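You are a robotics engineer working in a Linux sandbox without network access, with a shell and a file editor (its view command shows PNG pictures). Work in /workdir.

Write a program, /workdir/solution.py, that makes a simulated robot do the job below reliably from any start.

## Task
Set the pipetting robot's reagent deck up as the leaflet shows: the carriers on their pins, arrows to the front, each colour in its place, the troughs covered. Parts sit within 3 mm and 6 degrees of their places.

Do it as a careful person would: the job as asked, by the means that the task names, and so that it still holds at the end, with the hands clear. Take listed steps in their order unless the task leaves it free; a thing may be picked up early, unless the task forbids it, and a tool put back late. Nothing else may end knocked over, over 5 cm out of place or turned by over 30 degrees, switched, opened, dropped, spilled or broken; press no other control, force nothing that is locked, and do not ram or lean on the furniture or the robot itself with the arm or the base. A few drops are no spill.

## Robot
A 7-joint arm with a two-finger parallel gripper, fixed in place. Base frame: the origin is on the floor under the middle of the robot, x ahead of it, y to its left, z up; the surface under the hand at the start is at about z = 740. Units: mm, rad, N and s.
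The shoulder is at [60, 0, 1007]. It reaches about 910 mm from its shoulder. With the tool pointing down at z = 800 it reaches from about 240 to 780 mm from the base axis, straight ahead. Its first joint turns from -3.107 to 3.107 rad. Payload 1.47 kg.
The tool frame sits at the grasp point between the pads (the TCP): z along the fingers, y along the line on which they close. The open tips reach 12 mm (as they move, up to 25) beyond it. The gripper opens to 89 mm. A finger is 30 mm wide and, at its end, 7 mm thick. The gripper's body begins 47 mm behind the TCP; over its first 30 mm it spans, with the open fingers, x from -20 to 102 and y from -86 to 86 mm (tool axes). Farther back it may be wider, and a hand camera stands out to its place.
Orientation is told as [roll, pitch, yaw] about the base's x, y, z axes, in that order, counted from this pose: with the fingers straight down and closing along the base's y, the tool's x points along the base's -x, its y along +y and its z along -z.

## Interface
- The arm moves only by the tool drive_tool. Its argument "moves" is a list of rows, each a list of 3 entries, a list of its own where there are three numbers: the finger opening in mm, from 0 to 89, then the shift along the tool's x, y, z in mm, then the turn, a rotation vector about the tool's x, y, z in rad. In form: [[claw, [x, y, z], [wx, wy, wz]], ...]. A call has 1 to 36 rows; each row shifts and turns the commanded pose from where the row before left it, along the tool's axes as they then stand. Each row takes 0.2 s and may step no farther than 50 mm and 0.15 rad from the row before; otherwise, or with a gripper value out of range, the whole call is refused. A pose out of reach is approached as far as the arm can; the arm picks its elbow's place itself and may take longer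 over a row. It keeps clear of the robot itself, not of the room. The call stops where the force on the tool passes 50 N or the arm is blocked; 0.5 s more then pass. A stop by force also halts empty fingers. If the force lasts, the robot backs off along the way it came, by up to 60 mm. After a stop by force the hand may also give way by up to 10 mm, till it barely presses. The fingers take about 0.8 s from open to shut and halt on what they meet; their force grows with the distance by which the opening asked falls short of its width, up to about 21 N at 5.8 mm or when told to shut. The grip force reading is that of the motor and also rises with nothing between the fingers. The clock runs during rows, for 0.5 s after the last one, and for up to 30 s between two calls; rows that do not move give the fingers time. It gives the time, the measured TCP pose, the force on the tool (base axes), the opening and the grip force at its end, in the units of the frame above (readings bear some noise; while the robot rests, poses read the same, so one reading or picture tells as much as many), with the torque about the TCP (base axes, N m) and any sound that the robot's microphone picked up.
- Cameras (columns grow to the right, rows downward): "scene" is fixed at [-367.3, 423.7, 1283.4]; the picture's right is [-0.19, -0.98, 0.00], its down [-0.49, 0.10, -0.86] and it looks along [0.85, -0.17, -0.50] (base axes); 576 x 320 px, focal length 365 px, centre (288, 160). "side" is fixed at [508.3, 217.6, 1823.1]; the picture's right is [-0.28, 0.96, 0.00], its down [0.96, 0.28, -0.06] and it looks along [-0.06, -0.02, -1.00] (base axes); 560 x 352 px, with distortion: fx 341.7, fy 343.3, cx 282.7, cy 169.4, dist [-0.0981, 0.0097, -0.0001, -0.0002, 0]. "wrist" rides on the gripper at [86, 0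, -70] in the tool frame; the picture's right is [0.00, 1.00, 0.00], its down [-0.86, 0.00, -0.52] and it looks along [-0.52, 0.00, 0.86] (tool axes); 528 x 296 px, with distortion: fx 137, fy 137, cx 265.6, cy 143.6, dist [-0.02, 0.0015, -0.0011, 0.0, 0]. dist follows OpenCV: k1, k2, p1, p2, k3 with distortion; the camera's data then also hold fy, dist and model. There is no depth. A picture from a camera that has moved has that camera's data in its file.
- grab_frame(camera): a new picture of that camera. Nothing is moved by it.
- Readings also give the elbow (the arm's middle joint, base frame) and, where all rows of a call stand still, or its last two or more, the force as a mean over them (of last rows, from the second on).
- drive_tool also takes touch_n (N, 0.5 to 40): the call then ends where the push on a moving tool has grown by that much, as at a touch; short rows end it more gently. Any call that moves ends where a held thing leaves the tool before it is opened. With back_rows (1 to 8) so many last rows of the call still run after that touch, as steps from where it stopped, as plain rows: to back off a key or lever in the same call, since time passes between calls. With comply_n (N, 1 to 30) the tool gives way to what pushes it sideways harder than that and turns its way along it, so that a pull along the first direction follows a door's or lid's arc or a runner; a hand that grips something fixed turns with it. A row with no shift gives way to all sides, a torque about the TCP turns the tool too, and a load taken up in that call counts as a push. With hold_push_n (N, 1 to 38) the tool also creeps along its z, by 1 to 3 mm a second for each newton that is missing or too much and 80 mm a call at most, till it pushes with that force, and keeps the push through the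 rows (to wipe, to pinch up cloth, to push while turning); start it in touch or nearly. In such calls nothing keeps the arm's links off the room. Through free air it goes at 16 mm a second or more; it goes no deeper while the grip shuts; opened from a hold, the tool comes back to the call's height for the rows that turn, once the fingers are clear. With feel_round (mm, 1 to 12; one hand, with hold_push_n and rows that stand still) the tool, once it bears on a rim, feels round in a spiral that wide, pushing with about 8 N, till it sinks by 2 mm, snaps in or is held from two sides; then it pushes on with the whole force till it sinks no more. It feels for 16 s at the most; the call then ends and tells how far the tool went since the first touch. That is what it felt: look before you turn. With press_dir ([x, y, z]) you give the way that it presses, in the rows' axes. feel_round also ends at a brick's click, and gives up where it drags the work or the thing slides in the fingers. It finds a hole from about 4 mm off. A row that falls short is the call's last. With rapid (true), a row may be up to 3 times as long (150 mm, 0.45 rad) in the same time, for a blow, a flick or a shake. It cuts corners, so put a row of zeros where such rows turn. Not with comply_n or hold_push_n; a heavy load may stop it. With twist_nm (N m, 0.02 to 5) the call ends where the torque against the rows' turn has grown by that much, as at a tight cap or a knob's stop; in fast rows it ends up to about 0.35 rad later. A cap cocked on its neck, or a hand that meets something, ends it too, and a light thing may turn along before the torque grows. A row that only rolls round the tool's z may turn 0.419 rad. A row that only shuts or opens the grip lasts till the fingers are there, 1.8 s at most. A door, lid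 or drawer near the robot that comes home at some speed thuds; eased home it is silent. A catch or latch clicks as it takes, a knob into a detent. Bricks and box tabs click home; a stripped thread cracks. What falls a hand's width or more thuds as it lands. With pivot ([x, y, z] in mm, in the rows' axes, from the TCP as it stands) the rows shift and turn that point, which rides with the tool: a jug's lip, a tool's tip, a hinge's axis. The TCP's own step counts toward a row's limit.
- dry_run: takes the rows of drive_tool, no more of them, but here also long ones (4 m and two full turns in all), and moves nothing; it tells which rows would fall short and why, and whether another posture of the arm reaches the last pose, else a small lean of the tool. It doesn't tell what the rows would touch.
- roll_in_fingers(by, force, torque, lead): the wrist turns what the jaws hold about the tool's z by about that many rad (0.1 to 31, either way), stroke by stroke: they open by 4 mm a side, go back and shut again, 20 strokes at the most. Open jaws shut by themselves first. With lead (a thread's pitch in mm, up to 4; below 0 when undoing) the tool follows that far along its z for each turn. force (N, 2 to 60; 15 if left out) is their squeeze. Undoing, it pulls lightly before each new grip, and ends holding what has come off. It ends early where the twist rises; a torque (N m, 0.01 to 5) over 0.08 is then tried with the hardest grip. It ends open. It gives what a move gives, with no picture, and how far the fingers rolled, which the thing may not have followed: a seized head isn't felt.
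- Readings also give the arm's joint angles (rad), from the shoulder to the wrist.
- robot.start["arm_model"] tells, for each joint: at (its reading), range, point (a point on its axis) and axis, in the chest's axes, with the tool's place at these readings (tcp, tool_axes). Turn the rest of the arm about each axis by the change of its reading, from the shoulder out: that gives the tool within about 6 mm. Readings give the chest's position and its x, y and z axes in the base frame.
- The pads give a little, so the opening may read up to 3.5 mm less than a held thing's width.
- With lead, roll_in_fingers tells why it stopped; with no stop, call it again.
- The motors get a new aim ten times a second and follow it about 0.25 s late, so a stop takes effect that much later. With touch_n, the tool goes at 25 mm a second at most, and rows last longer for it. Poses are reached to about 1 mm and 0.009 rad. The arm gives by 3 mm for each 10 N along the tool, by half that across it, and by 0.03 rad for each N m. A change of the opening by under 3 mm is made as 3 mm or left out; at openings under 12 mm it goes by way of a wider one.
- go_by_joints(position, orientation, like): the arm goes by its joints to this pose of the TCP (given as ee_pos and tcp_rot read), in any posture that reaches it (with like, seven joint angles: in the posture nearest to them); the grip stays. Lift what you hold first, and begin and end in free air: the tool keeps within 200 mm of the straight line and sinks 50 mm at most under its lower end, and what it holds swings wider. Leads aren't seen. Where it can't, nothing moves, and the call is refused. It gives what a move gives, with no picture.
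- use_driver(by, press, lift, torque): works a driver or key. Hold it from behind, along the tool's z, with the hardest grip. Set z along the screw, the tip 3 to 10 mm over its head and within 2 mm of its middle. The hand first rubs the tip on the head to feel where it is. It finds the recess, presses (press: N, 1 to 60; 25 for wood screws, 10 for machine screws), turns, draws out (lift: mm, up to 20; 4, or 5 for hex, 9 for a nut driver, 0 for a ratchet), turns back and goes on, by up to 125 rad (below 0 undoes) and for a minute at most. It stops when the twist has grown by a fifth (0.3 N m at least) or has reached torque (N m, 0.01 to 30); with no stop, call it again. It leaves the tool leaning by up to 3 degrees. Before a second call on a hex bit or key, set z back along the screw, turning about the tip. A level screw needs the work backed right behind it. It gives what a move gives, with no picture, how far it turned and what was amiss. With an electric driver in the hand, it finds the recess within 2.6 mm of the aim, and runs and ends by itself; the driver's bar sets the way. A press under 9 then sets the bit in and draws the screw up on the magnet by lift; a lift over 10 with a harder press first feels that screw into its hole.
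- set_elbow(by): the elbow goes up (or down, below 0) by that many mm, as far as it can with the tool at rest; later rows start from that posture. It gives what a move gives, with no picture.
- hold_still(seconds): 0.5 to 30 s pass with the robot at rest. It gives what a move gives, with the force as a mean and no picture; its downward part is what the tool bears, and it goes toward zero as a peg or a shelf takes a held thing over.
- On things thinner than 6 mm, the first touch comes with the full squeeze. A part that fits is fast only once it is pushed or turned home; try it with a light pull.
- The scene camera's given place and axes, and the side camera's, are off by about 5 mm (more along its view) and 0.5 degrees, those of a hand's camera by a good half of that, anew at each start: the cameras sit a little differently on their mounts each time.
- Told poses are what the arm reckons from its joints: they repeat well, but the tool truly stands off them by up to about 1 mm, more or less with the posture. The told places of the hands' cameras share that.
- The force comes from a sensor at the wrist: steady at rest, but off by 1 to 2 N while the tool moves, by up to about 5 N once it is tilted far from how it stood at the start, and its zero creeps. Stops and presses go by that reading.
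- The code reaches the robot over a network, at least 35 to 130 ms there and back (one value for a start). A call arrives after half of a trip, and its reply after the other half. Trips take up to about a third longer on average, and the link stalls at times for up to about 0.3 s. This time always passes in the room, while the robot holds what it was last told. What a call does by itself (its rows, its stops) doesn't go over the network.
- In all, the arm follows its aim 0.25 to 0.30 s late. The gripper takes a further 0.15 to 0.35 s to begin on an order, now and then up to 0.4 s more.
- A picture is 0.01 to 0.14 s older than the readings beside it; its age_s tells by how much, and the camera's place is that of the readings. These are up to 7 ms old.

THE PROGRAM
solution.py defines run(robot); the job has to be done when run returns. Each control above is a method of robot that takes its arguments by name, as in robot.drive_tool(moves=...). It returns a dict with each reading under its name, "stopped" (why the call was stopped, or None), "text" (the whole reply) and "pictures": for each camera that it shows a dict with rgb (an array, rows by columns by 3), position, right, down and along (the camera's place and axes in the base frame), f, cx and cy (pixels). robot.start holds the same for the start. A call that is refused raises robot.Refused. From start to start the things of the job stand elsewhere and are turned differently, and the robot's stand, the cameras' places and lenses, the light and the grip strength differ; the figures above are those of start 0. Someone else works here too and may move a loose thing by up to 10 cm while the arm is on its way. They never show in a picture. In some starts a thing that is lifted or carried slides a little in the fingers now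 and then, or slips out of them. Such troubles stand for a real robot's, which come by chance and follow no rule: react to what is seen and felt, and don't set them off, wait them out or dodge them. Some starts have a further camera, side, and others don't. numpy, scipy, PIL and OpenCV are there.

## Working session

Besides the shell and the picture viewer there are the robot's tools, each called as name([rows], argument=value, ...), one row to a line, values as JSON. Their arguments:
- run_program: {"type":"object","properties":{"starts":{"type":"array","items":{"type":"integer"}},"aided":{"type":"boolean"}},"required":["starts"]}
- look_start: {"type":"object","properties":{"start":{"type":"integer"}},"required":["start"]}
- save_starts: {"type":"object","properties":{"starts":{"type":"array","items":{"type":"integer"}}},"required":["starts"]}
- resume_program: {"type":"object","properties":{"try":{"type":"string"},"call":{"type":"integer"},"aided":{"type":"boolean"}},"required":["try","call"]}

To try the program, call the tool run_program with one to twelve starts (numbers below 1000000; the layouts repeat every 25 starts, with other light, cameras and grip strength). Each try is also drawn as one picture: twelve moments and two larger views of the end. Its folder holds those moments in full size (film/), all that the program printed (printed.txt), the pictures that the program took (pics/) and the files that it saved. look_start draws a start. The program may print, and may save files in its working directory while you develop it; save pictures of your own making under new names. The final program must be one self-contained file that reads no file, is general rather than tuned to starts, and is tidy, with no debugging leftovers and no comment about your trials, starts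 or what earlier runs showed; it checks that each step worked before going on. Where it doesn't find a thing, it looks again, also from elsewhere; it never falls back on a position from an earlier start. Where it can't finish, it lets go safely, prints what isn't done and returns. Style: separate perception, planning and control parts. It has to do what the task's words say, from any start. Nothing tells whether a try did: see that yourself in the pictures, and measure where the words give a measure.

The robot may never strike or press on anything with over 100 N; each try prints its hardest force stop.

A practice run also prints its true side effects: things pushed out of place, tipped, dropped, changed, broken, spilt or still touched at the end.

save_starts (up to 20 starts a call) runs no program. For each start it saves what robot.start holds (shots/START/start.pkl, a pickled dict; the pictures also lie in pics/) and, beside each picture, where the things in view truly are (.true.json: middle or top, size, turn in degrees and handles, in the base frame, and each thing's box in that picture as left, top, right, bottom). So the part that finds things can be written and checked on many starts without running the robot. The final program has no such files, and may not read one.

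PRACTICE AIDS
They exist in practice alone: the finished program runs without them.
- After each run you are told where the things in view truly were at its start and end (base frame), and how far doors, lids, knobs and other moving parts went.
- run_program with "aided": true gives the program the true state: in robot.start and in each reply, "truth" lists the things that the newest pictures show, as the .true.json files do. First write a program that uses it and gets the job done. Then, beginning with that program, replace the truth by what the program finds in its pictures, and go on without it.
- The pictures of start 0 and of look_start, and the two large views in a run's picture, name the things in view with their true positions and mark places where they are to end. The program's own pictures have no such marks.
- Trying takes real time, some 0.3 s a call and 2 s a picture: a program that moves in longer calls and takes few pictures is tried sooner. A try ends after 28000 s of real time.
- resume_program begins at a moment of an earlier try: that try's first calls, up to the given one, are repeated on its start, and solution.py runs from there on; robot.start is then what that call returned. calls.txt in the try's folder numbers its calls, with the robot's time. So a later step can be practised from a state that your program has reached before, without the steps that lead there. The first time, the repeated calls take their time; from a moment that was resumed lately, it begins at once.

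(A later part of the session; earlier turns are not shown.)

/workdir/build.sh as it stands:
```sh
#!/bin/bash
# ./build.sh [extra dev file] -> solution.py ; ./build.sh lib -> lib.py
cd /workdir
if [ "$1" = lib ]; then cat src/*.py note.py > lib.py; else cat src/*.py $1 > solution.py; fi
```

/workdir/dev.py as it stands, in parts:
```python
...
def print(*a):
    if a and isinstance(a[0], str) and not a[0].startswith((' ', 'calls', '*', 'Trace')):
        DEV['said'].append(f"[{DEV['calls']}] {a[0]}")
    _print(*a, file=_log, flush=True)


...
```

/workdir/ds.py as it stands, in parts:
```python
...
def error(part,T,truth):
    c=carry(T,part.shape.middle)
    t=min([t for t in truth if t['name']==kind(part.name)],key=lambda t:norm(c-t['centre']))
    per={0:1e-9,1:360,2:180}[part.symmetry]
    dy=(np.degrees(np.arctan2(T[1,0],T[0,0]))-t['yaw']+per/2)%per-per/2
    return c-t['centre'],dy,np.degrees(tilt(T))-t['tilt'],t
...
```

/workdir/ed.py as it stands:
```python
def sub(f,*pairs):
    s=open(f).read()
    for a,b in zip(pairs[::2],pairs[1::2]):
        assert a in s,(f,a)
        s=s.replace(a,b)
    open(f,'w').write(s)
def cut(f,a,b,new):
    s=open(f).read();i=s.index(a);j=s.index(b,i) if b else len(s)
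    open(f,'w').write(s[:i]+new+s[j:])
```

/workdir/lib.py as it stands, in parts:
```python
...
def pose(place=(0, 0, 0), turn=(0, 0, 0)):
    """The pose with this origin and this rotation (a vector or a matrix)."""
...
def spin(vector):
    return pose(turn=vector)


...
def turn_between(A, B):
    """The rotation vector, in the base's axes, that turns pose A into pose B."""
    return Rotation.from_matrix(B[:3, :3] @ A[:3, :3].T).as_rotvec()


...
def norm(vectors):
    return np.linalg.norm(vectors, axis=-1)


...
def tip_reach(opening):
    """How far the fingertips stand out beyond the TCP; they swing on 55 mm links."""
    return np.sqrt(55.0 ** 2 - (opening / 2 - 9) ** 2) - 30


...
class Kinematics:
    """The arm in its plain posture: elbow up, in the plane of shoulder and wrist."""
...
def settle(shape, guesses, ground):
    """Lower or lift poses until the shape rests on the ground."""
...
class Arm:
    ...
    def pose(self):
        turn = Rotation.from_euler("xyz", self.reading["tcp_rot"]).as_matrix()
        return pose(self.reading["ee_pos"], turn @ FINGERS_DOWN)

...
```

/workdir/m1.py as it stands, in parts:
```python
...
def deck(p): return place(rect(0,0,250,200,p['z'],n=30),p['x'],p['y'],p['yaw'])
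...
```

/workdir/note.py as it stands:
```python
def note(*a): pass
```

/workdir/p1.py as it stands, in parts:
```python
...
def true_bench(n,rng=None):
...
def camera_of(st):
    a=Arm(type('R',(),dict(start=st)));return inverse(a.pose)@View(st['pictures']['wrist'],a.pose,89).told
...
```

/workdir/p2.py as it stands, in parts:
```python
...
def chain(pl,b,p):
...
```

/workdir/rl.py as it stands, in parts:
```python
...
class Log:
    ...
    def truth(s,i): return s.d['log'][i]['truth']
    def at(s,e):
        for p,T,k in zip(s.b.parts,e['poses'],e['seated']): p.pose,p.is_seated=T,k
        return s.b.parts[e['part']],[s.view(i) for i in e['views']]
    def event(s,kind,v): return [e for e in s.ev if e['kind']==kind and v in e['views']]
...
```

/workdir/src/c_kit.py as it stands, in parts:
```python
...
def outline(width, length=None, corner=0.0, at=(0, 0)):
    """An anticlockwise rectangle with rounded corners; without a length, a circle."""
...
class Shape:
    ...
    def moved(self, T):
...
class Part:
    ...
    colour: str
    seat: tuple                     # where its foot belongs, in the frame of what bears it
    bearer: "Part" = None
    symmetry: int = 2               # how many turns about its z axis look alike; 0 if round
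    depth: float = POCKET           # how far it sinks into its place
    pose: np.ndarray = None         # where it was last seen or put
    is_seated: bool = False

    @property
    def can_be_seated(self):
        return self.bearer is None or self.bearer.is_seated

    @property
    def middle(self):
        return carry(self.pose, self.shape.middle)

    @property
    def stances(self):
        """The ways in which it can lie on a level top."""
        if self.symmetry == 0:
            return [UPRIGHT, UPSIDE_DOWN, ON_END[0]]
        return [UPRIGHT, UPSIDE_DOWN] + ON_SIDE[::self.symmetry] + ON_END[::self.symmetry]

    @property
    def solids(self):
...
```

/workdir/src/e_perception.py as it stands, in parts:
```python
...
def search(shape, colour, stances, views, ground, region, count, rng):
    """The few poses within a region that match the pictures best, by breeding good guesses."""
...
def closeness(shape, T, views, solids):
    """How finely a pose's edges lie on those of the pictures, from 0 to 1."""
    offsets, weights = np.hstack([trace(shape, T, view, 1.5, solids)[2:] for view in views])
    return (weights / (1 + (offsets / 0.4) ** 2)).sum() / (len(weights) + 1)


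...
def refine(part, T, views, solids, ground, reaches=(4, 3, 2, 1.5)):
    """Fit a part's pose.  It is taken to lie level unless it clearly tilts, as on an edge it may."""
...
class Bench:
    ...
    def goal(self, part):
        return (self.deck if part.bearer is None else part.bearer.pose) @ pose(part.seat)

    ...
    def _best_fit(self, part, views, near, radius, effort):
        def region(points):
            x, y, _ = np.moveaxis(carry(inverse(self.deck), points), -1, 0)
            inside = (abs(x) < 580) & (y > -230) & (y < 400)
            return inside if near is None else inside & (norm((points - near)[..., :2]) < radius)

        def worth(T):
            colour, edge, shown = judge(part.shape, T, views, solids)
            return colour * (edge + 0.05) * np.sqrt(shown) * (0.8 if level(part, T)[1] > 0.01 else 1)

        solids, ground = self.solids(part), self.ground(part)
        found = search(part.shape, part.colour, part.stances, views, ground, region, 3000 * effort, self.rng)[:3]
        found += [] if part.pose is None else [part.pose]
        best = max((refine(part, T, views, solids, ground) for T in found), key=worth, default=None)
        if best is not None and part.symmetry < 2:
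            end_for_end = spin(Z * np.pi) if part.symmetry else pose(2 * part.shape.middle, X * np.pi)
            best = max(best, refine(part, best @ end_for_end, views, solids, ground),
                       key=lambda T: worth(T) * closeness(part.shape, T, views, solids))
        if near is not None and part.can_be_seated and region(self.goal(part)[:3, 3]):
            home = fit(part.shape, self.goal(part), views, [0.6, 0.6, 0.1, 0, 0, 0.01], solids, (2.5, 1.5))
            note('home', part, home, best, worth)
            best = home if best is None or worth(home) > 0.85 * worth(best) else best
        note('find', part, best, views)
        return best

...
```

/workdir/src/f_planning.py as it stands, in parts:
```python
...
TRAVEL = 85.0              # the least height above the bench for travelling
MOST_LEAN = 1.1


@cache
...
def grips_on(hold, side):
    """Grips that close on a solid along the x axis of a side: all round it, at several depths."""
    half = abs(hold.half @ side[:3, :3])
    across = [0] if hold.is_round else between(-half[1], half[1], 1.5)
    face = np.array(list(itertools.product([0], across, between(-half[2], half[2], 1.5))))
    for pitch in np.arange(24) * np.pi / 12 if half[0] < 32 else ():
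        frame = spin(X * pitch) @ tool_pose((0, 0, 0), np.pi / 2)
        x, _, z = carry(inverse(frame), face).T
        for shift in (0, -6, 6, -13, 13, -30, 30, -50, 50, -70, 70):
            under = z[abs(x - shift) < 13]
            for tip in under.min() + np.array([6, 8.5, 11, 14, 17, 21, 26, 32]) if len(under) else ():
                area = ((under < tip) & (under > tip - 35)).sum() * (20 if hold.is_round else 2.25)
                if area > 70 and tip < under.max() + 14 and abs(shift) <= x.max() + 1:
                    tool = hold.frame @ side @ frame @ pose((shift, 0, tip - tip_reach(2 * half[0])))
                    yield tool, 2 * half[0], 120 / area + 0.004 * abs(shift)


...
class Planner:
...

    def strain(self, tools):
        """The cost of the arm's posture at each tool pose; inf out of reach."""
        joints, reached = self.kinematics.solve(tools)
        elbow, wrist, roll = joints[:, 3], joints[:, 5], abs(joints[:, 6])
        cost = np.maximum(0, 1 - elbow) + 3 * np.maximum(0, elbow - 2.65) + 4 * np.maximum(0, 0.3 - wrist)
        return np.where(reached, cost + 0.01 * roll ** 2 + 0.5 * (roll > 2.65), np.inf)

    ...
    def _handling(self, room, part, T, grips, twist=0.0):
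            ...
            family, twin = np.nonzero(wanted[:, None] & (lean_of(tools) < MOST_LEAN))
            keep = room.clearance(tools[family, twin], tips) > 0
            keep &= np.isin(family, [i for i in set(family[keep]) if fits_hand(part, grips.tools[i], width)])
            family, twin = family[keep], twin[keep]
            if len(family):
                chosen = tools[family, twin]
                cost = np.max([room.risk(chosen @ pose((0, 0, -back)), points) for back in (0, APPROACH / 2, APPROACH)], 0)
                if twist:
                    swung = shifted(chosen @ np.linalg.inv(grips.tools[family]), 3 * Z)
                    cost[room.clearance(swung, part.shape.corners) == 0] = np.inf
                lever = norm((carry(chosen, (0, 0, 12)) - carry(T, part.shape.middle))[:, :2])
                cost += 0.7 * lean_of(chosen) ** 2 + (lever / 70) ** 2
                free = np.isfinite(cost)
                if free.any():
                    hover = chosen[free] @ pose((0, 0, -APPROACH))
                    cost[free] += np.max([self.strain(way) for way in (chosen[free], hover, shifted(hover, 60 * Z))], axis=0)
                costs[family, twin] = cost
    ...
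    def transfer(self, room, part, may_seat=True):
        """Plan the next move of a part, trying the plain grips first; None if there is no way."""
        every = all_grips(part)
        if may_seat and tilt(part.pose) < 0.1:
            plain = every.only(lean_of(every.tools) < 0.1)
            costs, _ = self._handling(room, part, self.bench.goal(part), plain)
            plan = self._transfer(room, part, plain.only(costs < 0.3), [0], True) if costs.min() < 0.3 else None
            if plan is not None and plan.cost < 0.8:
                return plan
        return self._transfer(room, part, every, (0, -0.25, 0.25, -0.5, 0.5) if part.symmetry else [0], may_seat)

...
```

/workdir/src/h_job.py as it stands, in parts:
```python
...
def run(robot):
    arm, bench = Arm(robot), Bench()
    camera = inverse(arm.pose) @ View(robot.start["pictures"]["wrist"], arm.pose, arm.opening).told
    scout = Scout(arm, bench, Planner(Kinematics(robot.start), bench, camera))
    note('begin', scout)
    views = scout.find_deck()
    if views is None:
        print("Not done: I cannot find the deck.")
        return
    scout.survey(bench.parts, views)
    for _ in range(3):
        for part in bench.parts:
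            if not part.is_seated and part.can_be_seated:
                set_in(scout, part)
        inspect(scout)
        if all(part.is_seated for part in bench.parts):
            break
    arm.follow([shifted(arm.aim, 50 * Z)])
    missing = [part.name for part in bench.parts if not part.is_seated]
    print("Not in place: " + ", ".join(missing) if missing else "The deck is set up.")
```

View /workdir/v/a.png

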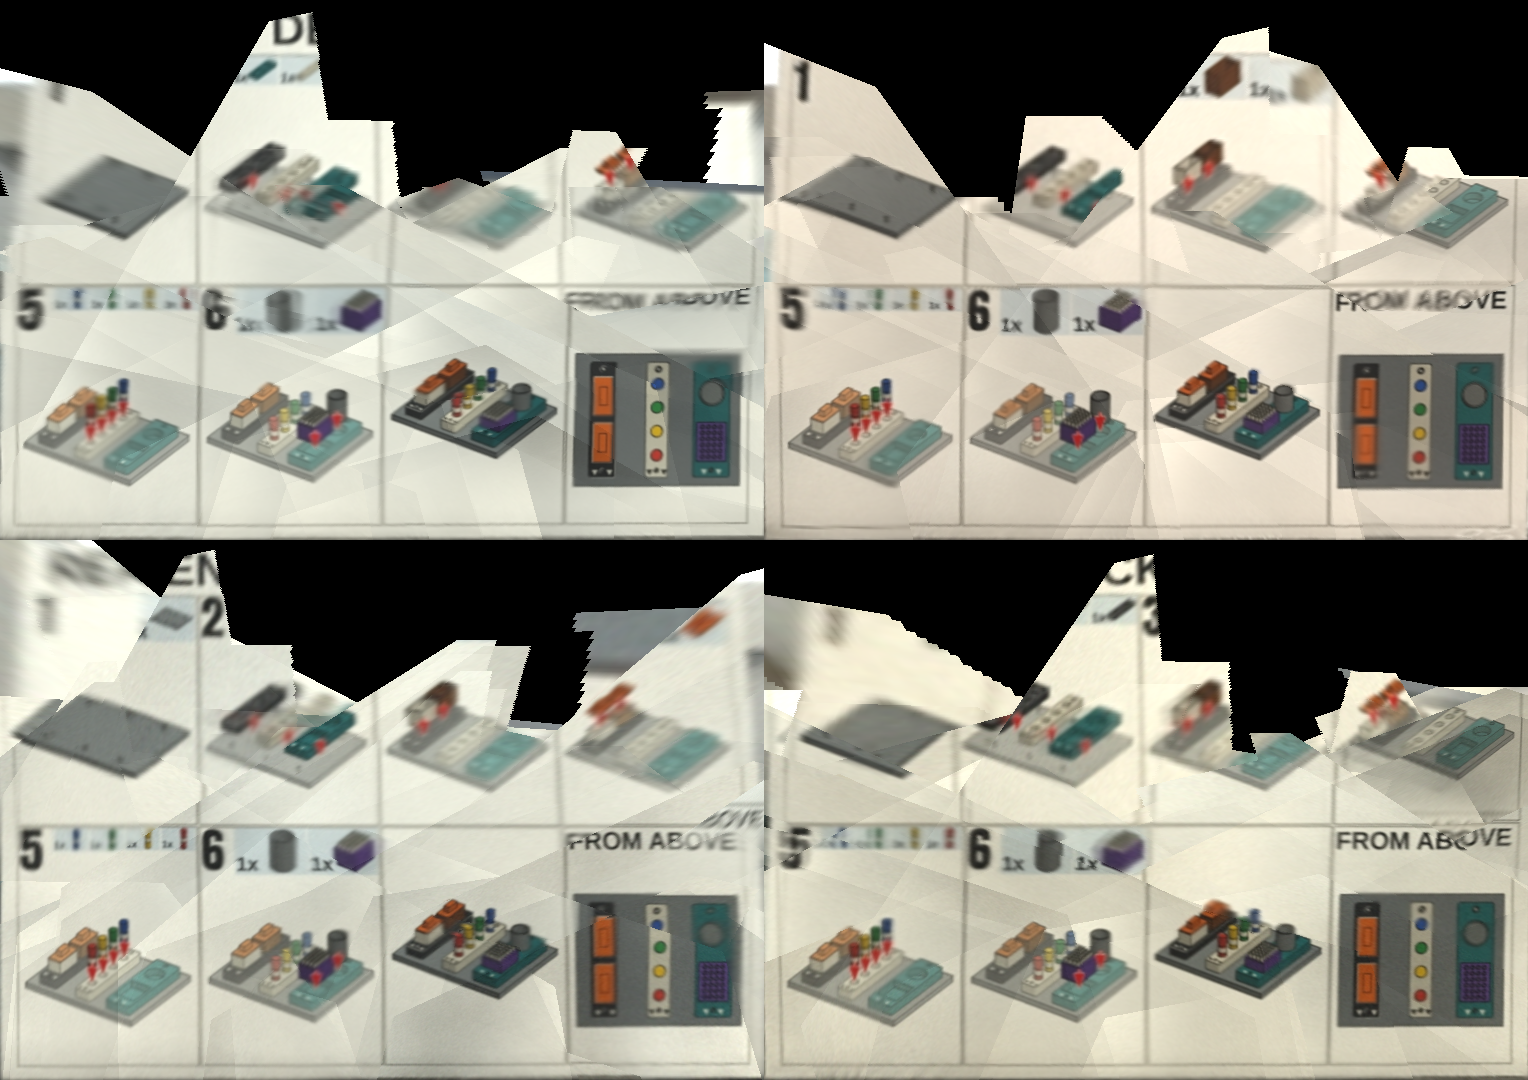

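```bash
cd /workdir && export OMP_NUM_THREADS=1 OPENBLAS_NUM_THREADS=1 && cp -r src src_013 && cat > /tmp/e.py <<'E'
from ed import *
sub('src/f_planning.py',
'''            for tip in under.min() + np.array([6, 8.5, 11, 14, 17, 21, 26, 32]) if len(under) else ():
                area = ((under < tip) & (under > tip - 35)).sum() * (20 if hold.is_round else 2.25)
                if area > 70 and tip < under.max() + 14 and abs(shift) <= x.max() + 1:
                    tool = hold.frame @ side @ frame @ pose((shift, 0, tip - tip_reach(2 * half[0])))
                    yield tool, 2 * half[0], 120 / area + 0.004 * abs(shift)
''','''            if not len(under) or abs(shift) > x.max() + 1:
                continue
            for depth in (4, 6, 8.5, 11, 14, 17, 21, 26, 32):
                tip = under.min() + depth
                area = ((under < tip) & (under > tip - 35)).sum() * (20 if hold.is_round else 2.25)
                if area > 70 and tip < under.max() + 14:
                    tool = hold.frame @ side @ frame @ pose((shift, 0, tip - tip_reach(2 * half[0])))
                    yield tool, 2 * half[0], 120 / area + 0.004 * abs(shift) + (depth < 5)
''',
'(0, -0.25, 0.25, -0.5, 0.5) if part.symmetry else [0], may_seat)','TWISTS if part.symmetry else [0], may_seat)',
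'''MOST_LEAN = 1.1
''','''MOST_LEAN = 1.1
TWISTS = (0, -0.25, 0.25, -0.5, 0.5, -0.65, 0.65)          # by how much the shutting fingers may swing a part
''',
'''    def strain(self, tools):''','''    def order(self):
        """The parts in the leaflet's order; the carriers, which share a step, nearest first."""
        carriers = [part for part in self.bench.parts if part.bearer is None and part.pose is not None]
        carriers.sort(key=lambda part: norm(part.middle - self.kinematics.shoulder))
        return carriers + [part for part in self.bench.parts if part not in carriers]

    def strain(self, tools):''')
sub('src/h_job.py','''        for part in bench.parts:
            if not part.is_seated and part.can_be_seated:''','''        for part in scout.planner.order():
            if not part.is_seated and part.can_be_seated:''')
sub('src/c_kit.py','''    @property
    def solids(self):
        return [solid.moved(self.pose)''','''    @property
    def flips(self):
        """The half turns that change its looks but hardly its outline."""
        axes = {0: [X], 1: [X, Y, Z], 2: []}[self.symmetry]
        return [pose(self.shape.middle, axis * np.pi) @ pose(-self.shape.middle) for axis in axes]

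    @property
    def solids(self):
        return [solid.moved(self.pose)''')
sub('src/e_perception.py','''        if best is not None and part.symmetry < 2:
            end_for_end = spin(Z * np.pi) if part.symmetry else pose(2 * part.shape.middle, X * np.pi)
            best = max(best, refine(part, best @ end_for_end, views, solids, ground),
                       key=lambda T: worth(T) * closeness(part.shape, T, views, solids))
''','''        if best is not None and part.flips:
            best = max(best, *(refine(part, best @ flip, views, solids, ground) for flip in part.flips), key=fine_worth)
''','''        solids, ground = self.solids(part), self.ground(part)
        found = search(''','''        def fine_worth(T):
            """A carrier on end shows little of its pockets, so it is taken to face as it did."""
            is_as_before = part.pose is not None and norm(turn_between(T, part.pose)) < 0.5
            return worth(T) * closeness(part.shape, T, views, solids) * (1.4 if is_as_before and abs(T[2, 1]) > 0.9 and part.symmetry else 1)

        solids, ground = self.solids(part), self.ground(part)
        found = search(''')
E
python /tmp/e.py && ./build.sh lib && cat > p6.py <<'E'
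from rl import *
from p1 import camera_of
from p2 import chain
L=Log('013_start226');b=L.b;st=L.d['start']
pl=Planner(Kinematics(st),b,camera_of(st))
e=L.event('find',125)[0];p,V=L.at(e);p.pose=e['T'];chain(pl,b,p)
e=L.event('find',15)[0];p,V=L.at(e);p.pose=e['T']
for q in b.parts[1:3]: q.pose=b.goal(q);q.is_seated=True
chain(pl,b,p)
for v in (38,57,60):
    e=L.event('find',v)[0];p,V=L.at(e);T=b._best_fit(p,V,p.middle,130,1);print(v,error(p,T,L.truth(v))[:3])
E
python p6.py
```

```text
  green vial     PARK w18 lean 0.10->0.00 z [-0.  -0.1] take 1.87 g 6.09 to [314.  45.  17.] tilt 1.57 route 31 t 12.2 0.0
  green vial     seat w18 lean 1.05->0.52 z [ 0.87 -0.  ] take 0.38 g 2.66 to [-0. 18. 28.] tilt 0.00 route 16 t 1.1 0.0
  NO PLAN trough carrier
38 (array([-0.12,  0.79, -0.61]), np.float64(0.922797713838122), np.float64(8.040260013331135e-09))
57 (array([-0.1 ,  0.77, -0.33]), np.float64(-0.4052467571399916), np.float64(3.0901503578206757e-10))
60 (array([ 0.69, -0.12, -1.2 ]), np.float64(0.3716829050429453), np.float64(-0.36111736279452167))
```

```bash
cd /workdir && export OMP_NUM_THREADS=1 OPENBLAS_NUM_THREADS=1 && python - <<'E'
from ed import *
sub('src/f_planning.py','np.linalg.inv(grips.tools[family]), 3 * Z)','np.linalg.inv(grips.tools[family]), 6 * Z)')
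E
./build.sh lib && python p6.py && cat > p7.py <<'E'
from p2 import *
for n,spots in ((5,[(-365,0,0),(-381,-17,177),(-406,46,-178),(-444,6,173),(-365,0,180),(-400,0,15),(-400,0,-15),(-365,80,0),(-365,-80,0)]),(1,[(-365,0,0),(-406,46,-178),(-444,6,173),(-400,0,15),(-400,0,-15)])):
    for x,y,a in spots:
        st,b=true_bench(n);pl=Planner(Kinematics(st),b,camera_of(st))
        for q in b.parts[1:3]: q.pose=b.goal(q);q.is_seated=True
        p=b.parts[0];p.pose=settle(p.shape,(b.deck@pose((x,y,0),Z*np.radians(a)))[None],b.floor)[0]
        print('==',n,x,y,a,round(norm((p.middle-pl.kinematics.shoulder)[:2])));chain(pl,b,p)
E
python p7.py
```

```text
  green vial     PARK w18 lean 0.10->0.00 z [-0.  -0.1] take 1.87 g 6.09 to [314.  45.  17.] tilt 1.57 route 31 t 12.1 0.0
  green vial     seat w18 lean 1.05->0.52 z [ 0.87 -0.  ] take 0.38 g 2.66 to [-0. 18. 28.] tilt 0.00 route 16 t 1.0 0.0
  trough carrier PARK w40 lean 0.79->0.79 z [-0.4   0.58] take 4.05 g 6.89 to [-195.  -15.    8.] tilt 0.00 route 9 t 19.4 0.0
  trough carrier seat w40 lean 0.00->0.00 z [-0.  0.] take 0.52 g 0.58 to [-82.   0.  22.] tilt 0.00 route 27 t 0.9 0.0
38 (array([-0.12,  0.79, -0.61]), np.float64(0.922797713838122), np.float64(8.040260013331135e-09))
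57 (array([-0.1 ,  0.77, -0.33]), np.float64(-0.4052467571399916), np.float64(3.0901503578206757e-10))
60 (array([ 0.69, -0.12, -1.2 ]), np.float64(0.3716829050429453), np.float64(-0.36111736279452167))
== 5 -365 0 0 809
  trough carrier seat w40 lean 0.79->0.79 z [-0.17  0.69] take 2.29 g 3.69 to [-82.   0.  22.] tilt 0.00 route 14 t 11.9 0.0
== 5 -381 -17 177 817
  trough carrier seat w40 lean 0.79->0.79 z [-0.31  0.64] take 2.69 g 4.81 to [-82.   0.  22.] tilt 0.00 route 33 t 12.1 0.0
== 5 -406 46 -178 865
  trough carrier PARK w40 lean 1.05->1.05 z [-0.55  0.67] take 3.67 g 6.57 to [-270.  -30.    8.] tilt 0.00 route 33 t 20.8 0.0
  trough carrier seat w40 lean 0.00->0.00 z [0. 0.] take 0.63 g 0.76 to [-82.   0.  22.] tilt 0.00 route 13 t 0.9 0.0
== 5 -444 6 173 884
  NO PLAN trough carrier
== 5 -365 0 180 809
  trough carrier PARK w40 lean 0.79->0.79 z [-0.17  0.69] take 2.29 g 4.76 to [-195.  -15.    8.] tilt 0.00 route 11 t 20.4 0.0
  trough carrier seat w40 lean 0.00->0.00 z [-0. -0.] take 0.26 g 0.31 to [-82.   0.  22.] tilt 0.00 route 27 t 0.8 0.0
== 5 -400 0 15 841
  trough carrier seat w40 lean 0.79->0.79 z [-0.35  0.62] take 2.09 g 3.29 to [-82.   0.  22.] tilt 0.00 route 14 t 11.5 0.0
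== 5 -400 0 -15 841
  NO PLAN trough carrier
== 5 -365 80 0 843
  trough carrier seat w40 lean 0.79->0.79 z [-0.34  0.62] take 2.78 g 3.86 to [-82.   0.  22.] tilt 0.00 route 14 t 12.0 0.0
== 5 -365 -80 0 781
  trough carrier seat w40 lean 0.52->0.52 z [-0.24  0.44] take 2.24 g 2.71 to [-82.   0.  22.] tilt 0.00 route 12 t 11.7 0.0
== 1 -365 0 0 853
  trough carrier seat w40 lean 0.79->0.79 z [-0.34  0.62] take 3.02 g 4.41 to [-82.   0.  22.] tilt 0.00 route 13 t 11.6 0.0
== 1 -406 46 -178 911
  NO PLAN trough carrier
== 1 -444 6 173 925
  NO PLAN trough carrier
== 1 -400 0 15 884
  trough carrier seat w40 lean 0.79->0.79 z [-0.49  0.51] take 3.38 g 5.60 to [-82.   0.  22.] tilt 0.00 route 12 t 11.3 0.0
== 1 -400 0 -15 884
  NO PLAN trough carrier
```

```bash
cd /workdir && ./build.sh dev.py
```

```text
(no output)
```

run_program(starts=[251,204,207,208,211], aided=true)

```text
start 251: the program ran to its end; ended at 1070 s after 400 calls; force stops 0; side effects: none; picture: runs/014_start251/film.png
truly, at the start (base frame, mm): deck plate middle [475.0, 380.0, 761.0], turned -90.0 degrees; trough carrier middle [458.0, 761.0, 758.0], turned 87.0 degrees; vial carrier middle [475.0, 667.0, 758.0], turned -90.0 degrees; tip carrier middle [475.0, 578.0, 758.0], turned -90.0 degrees; reagent trough middle [531.0, 192.0, 768.0], turned 167.0 degrees; trough lid middle [642.0, 0.0, 751.0], turned -168.0 degrees; reagent trough middle [544.0, 88.0, 768.0], turned -12.0 degrees; trough lid middle [417.0, 138.0, 759.0], turned -146.0 degrees; dye vial middle [336.0, 206.0, 777.0], turned -37.0 degrees; dye vial middle [297.0, 273.0, 769.0], turned -6.0 degrees; dye vial middle [455.0, -59.0, 749.0], turned 177.0 degrees; dye vial middle [314.0,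 21.0, 769.0], turned 164.0 degrees; pipette tip rack middle [697.0, 98.0, 763.0], turned -17.0 degrees; used tip cup middle [304.0, 105.0, 767.0], turned -128.0 degrees; draining peg middle [409.0, -160.0, 793.0], turned -90.0 degrees; draining peg middle [361.0, -160.0, 793.0], turned -90.0 degrees
truly, at the end (base frame, mm): deck plate middle [475.0, 380.0, 761.0], turned -90.0 degrees; trough carrier middle [475.0, 462.0, 773.0], turned -90.0 degrees; vial carrier middle [475.0, 380.0, 773.0], turned -90.0 degrees; tip carrier middle [475.0, 298.0, 773.0], turned -90.0 degrees; reagent trough middle [440.0, 461.0, 788.0], turned 90.0 degrees; trough lid middle [441.0, 462.0, 812.0], turned 90.0 degrees; reagent trough middle [510.0, 462.0, 788.0], turned -90.0 degrees; trough lid middle [510.0, 462.0, 812.0], turned -90.0 degrees; dye vial middle [421.0, 379.0, 797.0], turned -30.0 degrees; dye vial middle [458.0, 380.0, 797.0], turned -55.0 degrees; dye vial middle [493.0, 379.0, 797.0], turned -3.0 degrees; dye vial middle [530.0, 380.0, 797.0], turned 144.0 degrees; pipette tip rack middle [441.0, 298.0, 791.0], turned 90.0 degrees; used tip cup middle [515.0, 297.0, 795.0], turned -123.0 degrees; deck kit board middle [460.0, 380.0, 752.0], turned -90.0 degrees; deck leaflet middle [754.0, 398.0, 873.0], turned -85.0 degrees
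[90] trough carrier: things have moved; [400] The deck is set up.
rss 538 calls 400 pics 124 cpu 205 sim 1069.8 j3 -0.65 0.46

start 204: the program ran to its end; ended at 869 s after 368 calls; force stops 0; side effects: none; picture: runs/014_start204/film.png
truly, at the start (base frame, mm): deck plate middle [456.0, 286.0, 761.0], turned -45.0 degrees; trough carrier middle [189.0, 558.0, 758.0], turned 122.0 degrees; vial carrier middle [253.0, 489.0, 758.0], turned -45.0 degrees; tip carrier middle [316.0, 426.0, 758.0], turned -45.0 degrees; reagent trough middle [634.0, 233.0, 768.0], turned 142.0 degrees; trough lid middle [655.0, 71.0, 759.0], turned -42.0 degrees; reagent trough middle [672.0, 170.0, 768.0], turned -45.0 degrees; trough lid middle [529.0, -18.0, 757.0], turned 142.0 degrees; dye vial middle [814.0, 268.0, 769.0], turned -113.0 degrees; dye vial middle [640.0, 118.0, 777.0], turned 7.0 degrees; dye vial middle [397.0, 100.0, 769.0], turned 70.0 degrees; dye vial middle [742.0, 220.0, 769.0], turned -158.0 degrees; pipette tip rack middle [735.0, 106.0, 771.0], turned -45.0 degrees; used tip cup middle [638.0, -85.0, 775.0], turned 65.0 degrees; deck kit board middle [445.0, 276.0, 752.0], turned -45.0 degrees; deck leaflet middle [639.0, 467.0, 873.0], turned -47.0 degrees
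truly, at the end (base frame, mm): deck plate middle [456.0, 286.0, 761.0], turned -45.0 degrees; trough carrier middle [398.0, 344.0, 773.0], turned -45.0 degrees; vial carrier middle [456.0, 287.0, 773.0], turned -45.0 degrees; tip carrier middle [514.0, 229.0, 773.0], turned -45.0 degrees; reagent trough middle [374.0, 320.0, 788.0], turned -45.0 degrees; trough lid middle [374.0, 320.0, 812.0], turned -45.0 degrees; reagent trough middle [424.0, 369.0, 788.0], turned -45.0 degrees; trough lid middle [424.0, 369.0, 812.0], turned 135.0 degrees; dye vial middle [418.0, 248.0, 797.0], turned 37.0 degrees; dye vial middle [444.0, 275.0, 797.0], turned 35.0 degrees; dye vial middle [469.0, 300.0, 797.0], turned 93.0 degrees; dye vial middle [495.0, 325.0, 797.0], turned -142.0 degrees; pipette tip rack middle [491.0, 204.0, 791.0], turned -45.0 degrees; used tip cup middle [543.0, 257.0, 795.0], turned 100.0 degrees; deck kit board middle [446.0, 276.0, 752.0], turned -45.0 degrees; deck leaflet middle [639.0, 467.0, 873.0], turned -47.0 degrees
[94] trough carrier: it slipped out of the fingers; [368] The deck is set up.
rss 527 calls 368 pics 115 cpu 129 sim 868.7 j3 -0.39 0.53

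start 207: the program ran to its end; ended at 835 s after 350 calls; force stops 0; side effects: none; picture: runs/014_start207/film.png
truly, at the start (base frame, mm): deck plate middle [425.0, -70.0, 761.0], turned -90.0 degrees; trough carrier middle [425.0, 295.0, 758.0], turned -90.0 degrees; vial carrier middle [425.0, 217.0, 758.0], turned -90.0 degrees; tip carrier middle [425.0, 128.0, 758.0], turned -90.0 degrees; reagent trough middle [495.0, -245.0, 768.0], turned -90.0 degrees; trough lid middle [280.0, -180.0, 759.0], turned 20.0 degrees; reagent trough middle [506.0, -313.0, 768.0], turned 158.0 degrees; trough lid middle [659.0, -370.0, 751.0], turned 51.0 degrees; dye vial middle [430.0, -326.0, 777.0], turned -28.0 degrees; dye vial middle [430.0, -489.0, 769.0], turned -115.0 degrees; dye vial middle [252.0, -293.0, 769.0], turned 145.0 degrees; dye vial middle [534.0, -372.0, 777.0], turned -98.0 degrees; pipette tip rack middle [501.0, -494.0, 768.0], turned 66.0 degrees; used tip cup middle [372.0, -474.0, 775.0], turned 6.0 degrees; deck leaflet middle [670.0, -99.0, 873.0], turned -90.0 degrees; deck kit board middle [410.0, -70.0, 752.0], turned -90.0 degrees
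truly, at the end (base frame, mm): deck plate middle [425.0, -70.0, 761.0], turned -90.0 degrees; trough carrier middle [425.0, 12.0, 773.0], turned -90.0 degrees; vial carrier middle [425.0, -70.0, 773.0], turned -90.0 degrees; tip carrier middle [425.0, -152.0, 773.0], turned -90.0 degrees; reagent trough middle [390.0, 11.0, 788.0], turned -90.0 degrees; trough lid middle [459.0, 12.0, 812.0], turned 90.0 degrees; reagent trough middle [459.0, 12.0, 788.0], turned -90.0 degrees; trough lid middle [391.0, 11.0, 812.0], turned -90.0 degrees; dye vial middle [372.0, -71.0, 797.0], turned 4.0 degrees; dye vial middle [407.0, -71.0, 797.0], turned -79.0 degrees; dye vial middle [444.0, -71.0, 797.0], turned -130.0 degrees; dye vial middle [480.0, -71.0, 797.0], turned -64.0 degrees; pipette tip rack middle [391.0, -153.0, 791.0], turned -90.0 degrees; used tip cup middle [465.0, -152.0, 795.0], turned 45.0 degrees; deck kit board middle [410.0, -70.0, 752.0], turned -90.0 degrees; deck leaflet middle [670.0, -99.0, 873.0], turned -90.0 degrees
[350] The deck is set up.
rss 524 calls 350 pics 109 cpu 126 sim 835.2 j3 -0.57 0.44

start 208: the program ran to its end; ended at 1989 s after 702 calls; force stops 0; side effects: none; picture: runs/014_start208/film.png
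truly, at the start (base frame, mm): deck plate middle [385.0, 357.0, 761.0], turned -45.0 degrees; trough carrier middle [127.0, 615.0, 758.0], turned -45.0 degrees; vial carrier middle [182.0, 560.0, 758.0], turned -45.0 degrees; tip carrier middle [264.0, 523.0, 758.0], turned 128.0 degrees; reagent trough middle [559.0, 283.0, 768.0], turned -45.0 degrees; trough lid middle [752.0, 218.0, 751.0], turned 32.0 degrees; reagent trough middle [601.0, 240.0, 768.0], turned -45.0 degrees; trough lid middle [664.0, 213.0, 759.0], turned -174.0 degrees; dye vial middle [341.0, 174.0, 769.0], turned -158.0 degrees; dye vial middle [559.0, 100.0, 777.0], turned 125.0 degrees; dye vial middle [687.0, 286.0, 769.0], turned -169.0 degrees; dye vial middle [622.0, -2.0, 769.0], turned 87.0 degrees; pipette tip rack middle [682.0, 122.0, 771.0], turned 43.0 degrees; used tip cup middle [766.0, 312.0, 767.0], turned 12.0 degrees; draining peg middle [687.0, -105.0, 793.0], turned -45.0 degrees; draining peg middle [721.0, -71.0, 793.0], turned -45.0 degrees
truly, at the end (base frame, mm): deck plate middle [385.0, 357.0, 761.0], turned -45.0 degrees; trough carrier middle [127.0, 615.0, 758.0], turned -45.0 degrees; vial carrier middle [531.0, 162.0, 758.0], turned 74.0 degrees; tip carrier middle [305.0, 392.0, 781.0], turned 134.0 degrees; reagent trough middle [559.0, 283.0, 768.0], turned -45.0 degrees; trough lid middle [752.0, 218.0, 751.0], turned 32.0 degrees; reagent trough middle [601.0, 240.0, 768.0], turned -45.0 degrees; trough lid middle [664.0, 213.0, 759.0], turned -174.0 degrees; dye vial middle [341.0, 174.0, 769.0], turned -158.0 degrees; dye vial middle [559.0, 100.0, 777.0], turned 125.0 degrees; dye vial middle [687.0, 286.0, 769.0], turned -169.0 degrees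; dye vial middle [622.0, -2.0, 769.0], turned 87.0 degrees; pipette tip rack middle [682.0, 122.0, 771.0], turned 43.0 degrees; used tip cup middle [766.0, 312.0, 767.0], turned 12.0 degrees; deck kit board middle [375.0, 346.0, 752.0], turned -45.0 degrees; deck leaflet middle [569.0, 572.0, 873.0], turned -48.0 degrees
KeyboardInterrupt

During handling of the above exception, another exception occurred:

Traceback (most recent call last):
  File "solution.py", line 1884, in run
    _run(Spy(robot))
    ~~~~^^^^^^^^^^^^
  File "solution.py", line 1767, in run
    set_in(scout, part)
    ~~~~~~^^^^^^^^^^^^^
  File "solution.py", line 1733, in set_in
    handler.move(views)
    ~~~~~~~~~~~~^^^^^^^
  File "solution.py", line 1597, in move
    self.arm.set_opening(max(opening_for(self.plan.width), self.arm.opening + 6))
    ~~~~~~~~~~~~~~~~~~~~^^^^^^^^^^^^^^^^^^^^^^^^^^^^^^^^^^^^^^^^^^^^^^^^^^^^^^^^^
  File "solution.py", line 1429, in set_opening
    self.reading = self.robot.drive_tool(moves=[[self.claw, [0, 0, 0], [0, 0, 0]]] * 3)
                   ~~~~~~~~~~~~~~~~~~~~~^^^^^^^^^^^^^^^^^^^^^^^^^^^^^^^^^^^^^^^^^^^^^^^
  File "solution.py", line 1842, in call
    raise KeyboardInterrupt
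KeyboardInterrupt

[136] vial carrier: it slipped out of the fingers; [576] tip carrier: it does not go down into place; [638] tip carrier: it does not go down into place; [680] tip carrier: it does not go down into place
rss 590 calls 702 pics 217 cpu 443 sim 1986.9 j3 -0.47 0.75

start 211: the program ran to its end; ended at 824 s after 348 calls; force stops 0; side effects: none; picture: runs/014_start211/film.png
truly, at the start (base frame, mm): deck plate middle [456.0, 286.0, 761.0], turned -45.0 degrees; trough carrier middle [198.0, 544.0, 758.0], turned -45.0 degrees; vial carrier middle [253.0, 489.0, 758.0], turned -45.0 degrees; tip carrier middle [353.0, 424.0, 758.0], turned -42.0 degrees; reagent trough middle [629.0, 212.0, 768.0], turned -45.0 degrees; trough lid middle [556.0, 103.0, 759.0], turned 147.0 degrees; reagent trough middle [672.0, 170.0, 768.0], turned -45.0 degrees; trough lid middle [621.0, 76.0, 759.0], turned -42.0 degrees; dye vial middle [388.0, 173.0, 777.0], turned 175.0 degrees; dye vial middle [689.0, -8.0, 777.0], turned 5.0 degrees; dye vial middle [874.0, 173.0, 769.0], turned -40.0 degrees; dye vial middle [754.0, 93.0, 777.0], turned -110.0 degrees; pipette tip rack middle [624.0, -74.0, 771.0], turned -15.0 degrees; used tip cup middle [538.0, -36.0, 770.0], turned 123.0 degrees; deck kit board middle [445.0, 276.0, 752.0], turned -45.0 degrees
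truly, at the end (base frame, mm): deck plate middle [456.0, 286.0, 761.0], turned -45.0 degrees; trough carrier middle [398.0, 345.0, 773.0], turned -45.0 degrees; vial carrier middle [456.0, 286.0, 773.0], turned -45.0 degrees; tip carrier middle [514.0, 229.0, 773.0], turned -45.0 degrees; reagent trough middle [374.0, 321.0, 788.0], turned -45.0 degrees; trough lid middle [424.0, 370.0, 812.0], turned 135.0 degrees; reagent trough middle [424.0, 370.0, 788.0], turned -45.0 degrees; trough lid middle [374.0, 321.0, 812.0], turned -45.0 degrees; dye vial middle [418.0, 249.0, 797.0], turned 171.0 degrees; dye vial middle [444.0, 274.0, 797.0], turned 47.0 degrees; dye vial middle [469.0, 299.0, 797.0], turned -153.0 degrees; dye vial middle [495.0, 325.0, 797.0], turned -72.0 degrees; pipette tip rack middle [491.0, 204.0, 791.0], turned -45.0 degrees; used tip cup middle [542.0, 256.0, 795.0], turned -168.0 degrees; deck kit board middle [446.0, 276.0, 752.0], turned -45.0 degrees; deck leaflet middle [622.0, 462.0, 873.0], turned -43.0 degrees
[348] The deck is set up.
rss 522 calls 348 pics 109 cpu 133 sim 824.4 j3 -0.45 0.43
```

```bash
cd /workdir && cut -c1-200 runs/014_start208/dev.txt | head -90
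```

```text
  [33] find tip carrier v12 @[208. -63.  21.] ERR [-2.7  2.7  2.9] yaw -177 tilt 176/0 c0.89 e0.40 n114
  [33] find lid of the white trough v12 @[-297. -130.   18.] ERR [ 0.   0.5 -1.2] yaw -0 tilt 0/0 c0.73 e0.41 n94
  [33] find lid of the brown trough v12 @[-358. -195.   10.] ERR [ 0.1 -2.6 -1.4] yaw -0 tilt 0/0 c0.62 e0.29 n110
  [33] find red vial v12 @[-98. 128.  29.] ERR [-0.7  0.4 -0.9] yaw -0 tilt 0/0 c0.70 e0.41 n62
  [33] find yellow vial v12 @[-304.   24.   37.] ERR [-0.6  1.  -0.7] yaw -0 tilt 0/0 c0.66 e0.54 n63
  [33] find green vial v12 @[-264. -197.   28.] ERR [ 1.2 -1.9 -1.6] yaw 0 tilt 0/0 c0.60 e0.34 n64
  [33] find blue vial v12 @[-421.   51.   29.] ERR [-1.   0.2 -0.9] yaw -0 tilt 0/0 c0.72 e0.42 n58
  [33] find tip rack v12 @[-375.  -80.   31.] ERR [ 0.6  0.9 -0.4] yaw 1 tilt 0/0 c0.72 e0.34 n61
  [33] find trough carrier v12 @[366. -29.  17.] ERR [-0.3  0.2 -1.4] yaw -0 tilt 0/0 c0.71 e0.45 n158
  [33] find vial carrier v12 @[288.   6.  18.] ERR [-25.8 -25.5  -1. ] yaw 0 tilt 0/0 c0.68 e0.35 n134
  [33] find white trough v12 @[-174. -104.   29.] ERR [-0.1 -0.   0.3] yaw 0 tilt 0/0 c0.83 e0.46 n105
  [33] find brown trough v12 @[-234. -105.   28.] ERR [ 0.2  1.2 -0.6] yaw 0 tilt 0/0 c0.81 e0.53 n105
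  [33] find used tip cup v12 @[ 330. -165.   37.] ERR [-517.5  373.4    9.7] yaw -0 tilt 0/0 c0.75 e0.14 n77
  [33] find used tip cup v12 @[ 329. -165.   37.] ERR [-517.3  371.8    9.8] yaw 0 tilt 180/0 c0.81 e0.12 n56
  [51] find used tip cup v18 @[-428.   94.   16.] ERR [-170.1 -349.4  -12.1] yaw -0 tilt 90/0 c0.78 e0.20 n48
  [51] find used tip cup v18 @[368.  -5.  54.] ERR [-658.   287.3   26.9] yaw -0 tilt 0/0 c0.79 e0.16 n77
  [71] find used tip cup v18 @[-425.   -3.   32.] ERR [-103.6 -278.8    4.2] yaw -0 tilt 21/0 c0.80 e0.19 n75
  [71] find used tip cup v18 @[ 110. -168.   25.] ERR [-361.4  218.5   -2.2] yaw -0 tilt 0/0 c0.87 e0.14 n74
  [75] find vial carrier v[33, 34] @[288. -30.  19.] ERR [-0.3 -0.1  0.8] yaw 180 tilt 0/0 c0.77 e0.60 n153
  [75] plan vial carrier seat w34 lean 0.00->0.00 tw 0 grip [ 0.  0. 27.] cost 0.28
  [85] in hand vial carrier v[37] @[ 0. -0. 76.] ERR [-0.7  1.2 -1.2] yaw 180 tilt 0/0 slid [-0.1 -0.6  0.8] -0.000 [5.2 5.2 5.2 5.2 5.2 4.7 5.2] c0.88 e0.64 n40
  [86] lowered short 11.6 f [0.2, 0.1, 0.5] stopped in row 13: the force on the tool changed by as much 
  [87] felt short 6.8 f [1.7, 2.0, 5.8] None
  [88] SHORT by [1.4 3.1 4.2] [ 0.01 -0.   -0.  ] j [0.79 0.22 0.03 2.24 0.   0.75 0.04]
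  [90] in hand vial carrier v[38] @[ 0.  1. 78.] ERR [-0.5  0.7 -0.9] yaw 180 tilt 2/2 slid [-0.1 -0.1 -0.6] -0.030 [2.8 2.8 2.5 2.9 2.5 5.2 2.8] c0.88 e0.63 n40
  [91] lowered short 11.8 f [0.2, 0.0, 0.5] stopped in row 14: the force on the tool changed by as much 
  [92] felt short 6.7 f [0.5, 1.1, 8.0] None
  [93] SHORT by [2.4 1.6 4.6] [ 0. -0.  0.] j [ 0.77  0.2   0.05  2.28 -0.01  0.7   0.04]
  [95] in hand vial carrier v[39] @[288. -31.  65.] ERR [-0.6  0.3 -0.6] yaw 180 tilt 2/2 slid [ 0.   0.3 -1.7] -0.031 [3.1 3.1 2.9 5.4 2.7 2.9 2.7] c0.87 e0.64 n40
  [98] in hand vial carrier v[40] @[289. -30.  65.] ERR [-0.6  0.7 -0.7] yaw 180 tilt 0/0 slid [ 0.2 -0.3  0.1] 0.001 [5.4 5.4 5.4 5.4 5.3 4.2 5.5] c0.88 e0.64 n40
  [101] in hand vial carrier v[41] @[288. -31.  64.] ERR [-0.8  0.5 -1.2] yaw 180 tilt 0/0 slid [ 0.1  0.2 -0.1] 0.001 [5.5 5.5 5.4 5.4 5.4 5.3 5.5] c0.88 e0.64 n40
  [104] in hand vial carrier v[42] @[288. -30.  64.] ERR [-1.2  0.4 -1.1] yaw 180 tilt 0/0 slid [-0.1 -0.2  0. ] -0.000 [5.5 5.5 5.4 5.6 5.5 5.2 5.5] c0.87 e0.64 n40
  [107] in hand vial carrier v[43] @[288. -30.  64.] ERR [-1.3  0.3 -1.5] yaw 180 tilt 0/0 slid [ 0.2 -0.2  0.5] 0.000 [5.5 5.5 5.5 5.4 5.3 3.1 5.5] c0.88 e0.64 n40
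  [108] lowered short -0.6 f [0.2, -0.2, -0.4] None
  [116] find vial carrier v[44, 45] @[287. -30.  19.] ERR [-0.4  0.7  0.4] yaw -0 tilt 0/0 c0.82 e0.64 n154
  [116] plan vial carrier seat w34 lean 0.00->0.00 tw 0 grip [ 0.  0. 27.] cost 0.34
  [127] in hand vial carrier v[48] @[ 1.  0. 78.] ERR [-0.5  0.6 -1.4] yaw 0 tilt 0/0 slid [-0.3 -0.5 -0.6] 0.000 [6.9 6.9 6.9 6.8 6.9 6.8 6.9] c0.92 e0.75 n40
  [128] lowered short 11.8 f [-0.3, 0.0, 0.0] stopped in row 14: the force on the tool changed by as much 
  [129] felt short 7.0 f [0.7, 0.3, 5.3] None
  [130] SHORT by [2.3 1.4 4. ] [0. 0. 0.] j [ 0.56  0.21  0.26  2.27 -0.08  0.72  0.1 ]
  [132] in hand vial carrier v[49] @[ 0. -0. 78.] ERR [-0.6  1.1 -1.3] yaw -1 tilt 3/3 slid [ 0.  -0.3 -0.9] -0.043 [3.1 6.9 6.9 3.1 3.  2.8 3.1] c0.92 e0.74 n40
  [134] STOPPED drive_tool: stopped in row 12: the held thing left the tool; the commanded pose is | f [-0.2, -0.4, -0.5] w 0.0 j [0.586, 0.227, 0.391, 2.131, -0.117, 0.817, -0.52]
vial carrier: it slipped out of the fingers
  [142] find vial carrier v[50, 51] @[ 50. -25.  38.] ERR [-0.6  0.1 -1.5] yaw -0 tilt 4/4 home 0.72 free 6.54 c0.96 e0.62 n159
  [142] plan vial carrier seat w34 lean 0.06->0.00 tw 0 grip [ 0.  0. 27.] cost 0.25
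  [152] in hand vial carrier v[54] @[-0.  0. 78.] ERR [-0.5  0.7 -1.3] yaw -0 tilt 0/1 slid [-0.1 -0.7 -0.9] -0.002 [6.6 6.6 6.6 6.5 6.3 4.6 6.5] c0.92 e0.73 n40
  [153] lowered short 10.6 f [0.2, -0.4, -1.2] stopped in row 15: the force on the tool changed by as much 
  [154] felt short 7.1 f [3.1, -0.8, 6.7] None
  [155] SHORT by [4.1 1.  4.7] [ 0.   -0.01  0.  ] j [ 0.52  0.2   0.32  2.3  -0.1   0.68  0.11]
  [157] in hand vial carrier v[55] @[-1. -0. 78.] ERR [-0.9  0.8 -1.8] yaw -0 tilt 4/4 slid [ 0.2  0.2 -0.7] -0.071 [1.5 6.9 6.9 6.8 6.9 6.9 2.3] c0.92 e0.74 n40
  [160] in hand vial carrier v[56] @[ 50. -24.  84.] ERR [-0.8  0.5 -0.7] yaw 0 tilt 4/3 slid [ 0.3  0.  -0.4] 0.001 [6.7 6.7 6.8 6.6 6.7 5.  6.8] c0.92 e0.74 n40
  [161] lowered short 0.3 f [0.0, 0.3, 0.8] None
  [169] find vial carrier v[57, 58] @[ 51. -25.  38.] ERR [-0.6 -0.8 -1.5] yaw -0 tilt 4/4 home 0.77 free 6.93 c0.97 e0.66 n159
  [169] confirm tip carrier v[58] @[204. -62.  21.] ERR [-1.2 -0.1  2.7] yaw -179 tilt 176/0 c0.83 e0.32 n105
  [169] plan vial carrier seat w34 lean 0.07->0.00 tw 0 grip [ 0.  0. 27.] cost 0.25
  [179] in hand vial carrier v[61] @[ 1. -1. 77.] ERR [-0.8  0.1 -1.3] yaw -0 tilt 0/0 slid [ 0.7 -0.5 -0.2] -0.002 [6.2 6.2 5.9 6.3 5.8 6.5 6.6] c0.92 e0.74 n40
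  [180] lowered short 10.9 f [0.0, -0.5, -1.4] stopped in row 15: the force on the tool changed by as much 
  [181] felt short 7.0 f [1.5, 1.5, 4.8] None
  [182] SHORT by [2.5 1.1 4.6] [ 0. -0. -0.] j [ 0.48  0.22  0.34  2.26 -0.1   0.73  0.14]
  [184] in hand vial carrier v[62] @[-0. -1. 78.] ERR [-0.2  0.2 -1.8] yaw -0 tilt 3/3 slid [ 0.3 -0.3 -0.8] -0.040 [2.8 6.5 2.8 2.9 6.5 2.1 3.5] c0.92 e0.72 n40
  [187] in hand vial carrier v[63] @[ 51. -24.  83.] ERR [-0.7  0.1 -1.4] yaw -0 tilt 4/4 slid [-0.2  0.1 -0.2] 0.001 [6.9 6.9 6.8 6.8 6.8 4.1 6.8] c0.92 e0.74 n40
  [188] lowered short 0.2 f [-0.3, -0.6, 2.9] None
  [211] find tip carrier v9 @[204. -62.  17.] ERR [-1.  -0.5 -1.5] yaw 0 tilt 0/0 c0.92 e0.62 n161
  [211] find lid of the white trough v9 @[-297. -130.   18.] ERR [-0.2  0.7 -1.3] yaw -0 tilt 0/0 c0.86 e0.51 n83
  [211] find lid of the brown trough v9 @[-303. -127.   27.] ERR [ 1.7 -6.2  7.8] yaw -1 tilt 170/0 c0.68 e0.32 n95
  [211] find red vial v9 @[-97. 127.  29.] ERR [-1.2  1.1 -0.7] yaw 0 tilt 0/0 c0.61 e0.33 n62
  [211] find yellow vial v9 @[-303.   24.   37.] ERR [-0.6  1.3 -0.7] yaw -0 tilt 0/0 c0.66 e0.56 n63
  [211] find green vial v9 @[-261. -197.   29.] ERR [-1.3  0.3 -0.5] yaw -0 tilt 0/0 c0.45 e0.25 n62
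  [211] find green vial v9 @[-261. -197.   29.] ERR [-1.2  0.2 -0.6] yaw -0 tilt 0/0 c0.46 e0.26 n63
  [211] find blue vial v9 @[-420.   51.   29.] ERR [-1.   0.5 -1. ] yaw -0 tilt 0/0 c0.75 e0.43 n58
  [211] find tip rack v9 @[-375.  -80.   32.] ERR [0.5 0.5 0.1] yaw 0 tilt 0/0 c0.72 e0.33 n60
  [211] find trough carrier v9 @[366. -29.  17.] ERR [-0.4  0.2 -1.1] yaw -0 tilt 0/0 c0.69 e0.44 n158
  [211] find vial carrier v9 @[ 51. -25.  38.] ERR [-0.6  0.1 -1.4] yaw 0 tilt 4/4 c0.93 e0.53 n164
  [211] find white trough v9 @[-174. -105.   28.] ERR [-0.2  0.5 -0.3] yaw 0 tilt 0/0 c0.86 e0.49 n101
  [211] find brown trough v9 @[-234. -105.   28.] ERR [ 0.1  1.3 -0.7] yaw 0 tilt 0/0 c0.81 e0.57 n105
  [211] find used tip cup v9 @[-208. -173.   28.] ERR [-134.2   -5.3    0. ] yaw -0 tilt 180/0 c0.81 e0.12 n56
  [211] find used tip cup v9 @[-208. -173.   28.] ERR [-134.3   -5.     0.2] yaw -0 tilt 0/0 c0.79 e0.12 n78
  [215] find vial carrier v[73, 74] @[ 50. -25.  38.] ERR [-0.2 -0.5 -1.4] yaw 0 tilt 4/4 home 0.75 free 7.09 c0.97 e0.68 n159
  [215] plan vial carrier seat w34 lean 0.07->0.00 tw 0 grip [ 0.  0. 27.] cost 0.25
  [225] in hand vial carrier v[77] @[ 1. -0. 79.] ERR [-1.   0.6 -1. ] yaw 0 tilt 0/0 slid [ 0.3 -0.7 -1.1] -0.002 [6.5 6.5 6.5 6.4 6.5 6.7 6.6] c0.92 e0.73 n40
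  [226] lowered short 11.1 f [-0.1, -0.3, -0.4] stopped in row 15: the force on the tool changed by as much 
  [227] felt short 6.9 f [0.4, -1.6, 4.8] None
  [228] SHORT by [2.3 0.8 3.5] [-0.   -0.01 -0.  ] j [ 0.76  0.21  0.09  2.27 -0.02  0.73  0.1 ]
  [230] in hand vial carrier v[78] @[-0. -0. 78.] ERR [-0.5  0.8 -1.9] yaw -0 tilt 2/2 slid [ 0.3 -0.1 -1. ] -0.041 [2.1 6.6 6.5 2.1 2.8 2.5 3.3] c0.92 e0.73 n40
  [233] in hand vial carrier v[79] @[ 50. -25.  83.] ERR [-1.1  0.4 -0.9] yaw -0 tilt 4/4 slid [-0.1  0.2 -0. ] 0.001 [6.5 6.5 6.5 6.5 6.4 6.5 6.5] c0.92 e0.71 n40
  [234] lowered short 0.3 f [-0.3, -0.2, 0.7] None
  [242] find vial carrier v[80, 81] @[ 51. -25.  38.] ERR [-0.4 -0.4 -1.9] yaw 0 tilt 4/4 home 0.67 free 6.91 c0.97 e0.66 n159
  [242] plan vial carrier seat w34 lean 0.06->0.00 tw 0 grip [ 0.  0. 27.] cost 0.25
  [252] in hand vial carrier v[84] @[-0.  0. 78.] ERR [-0.8  0.7 -1.7] yaw -0 tilt 0/1 slid [-0.6 -0.4  0. ] 0.001 [6.7 6.7 6.6 6.7 6.6 6.6 6.8] c0.92 e0.74 n40
  [253] lowered short 11.4 f [-0.4, -0.2, 1.2] stopped in row 14: the force on the tool changed by as much 
```

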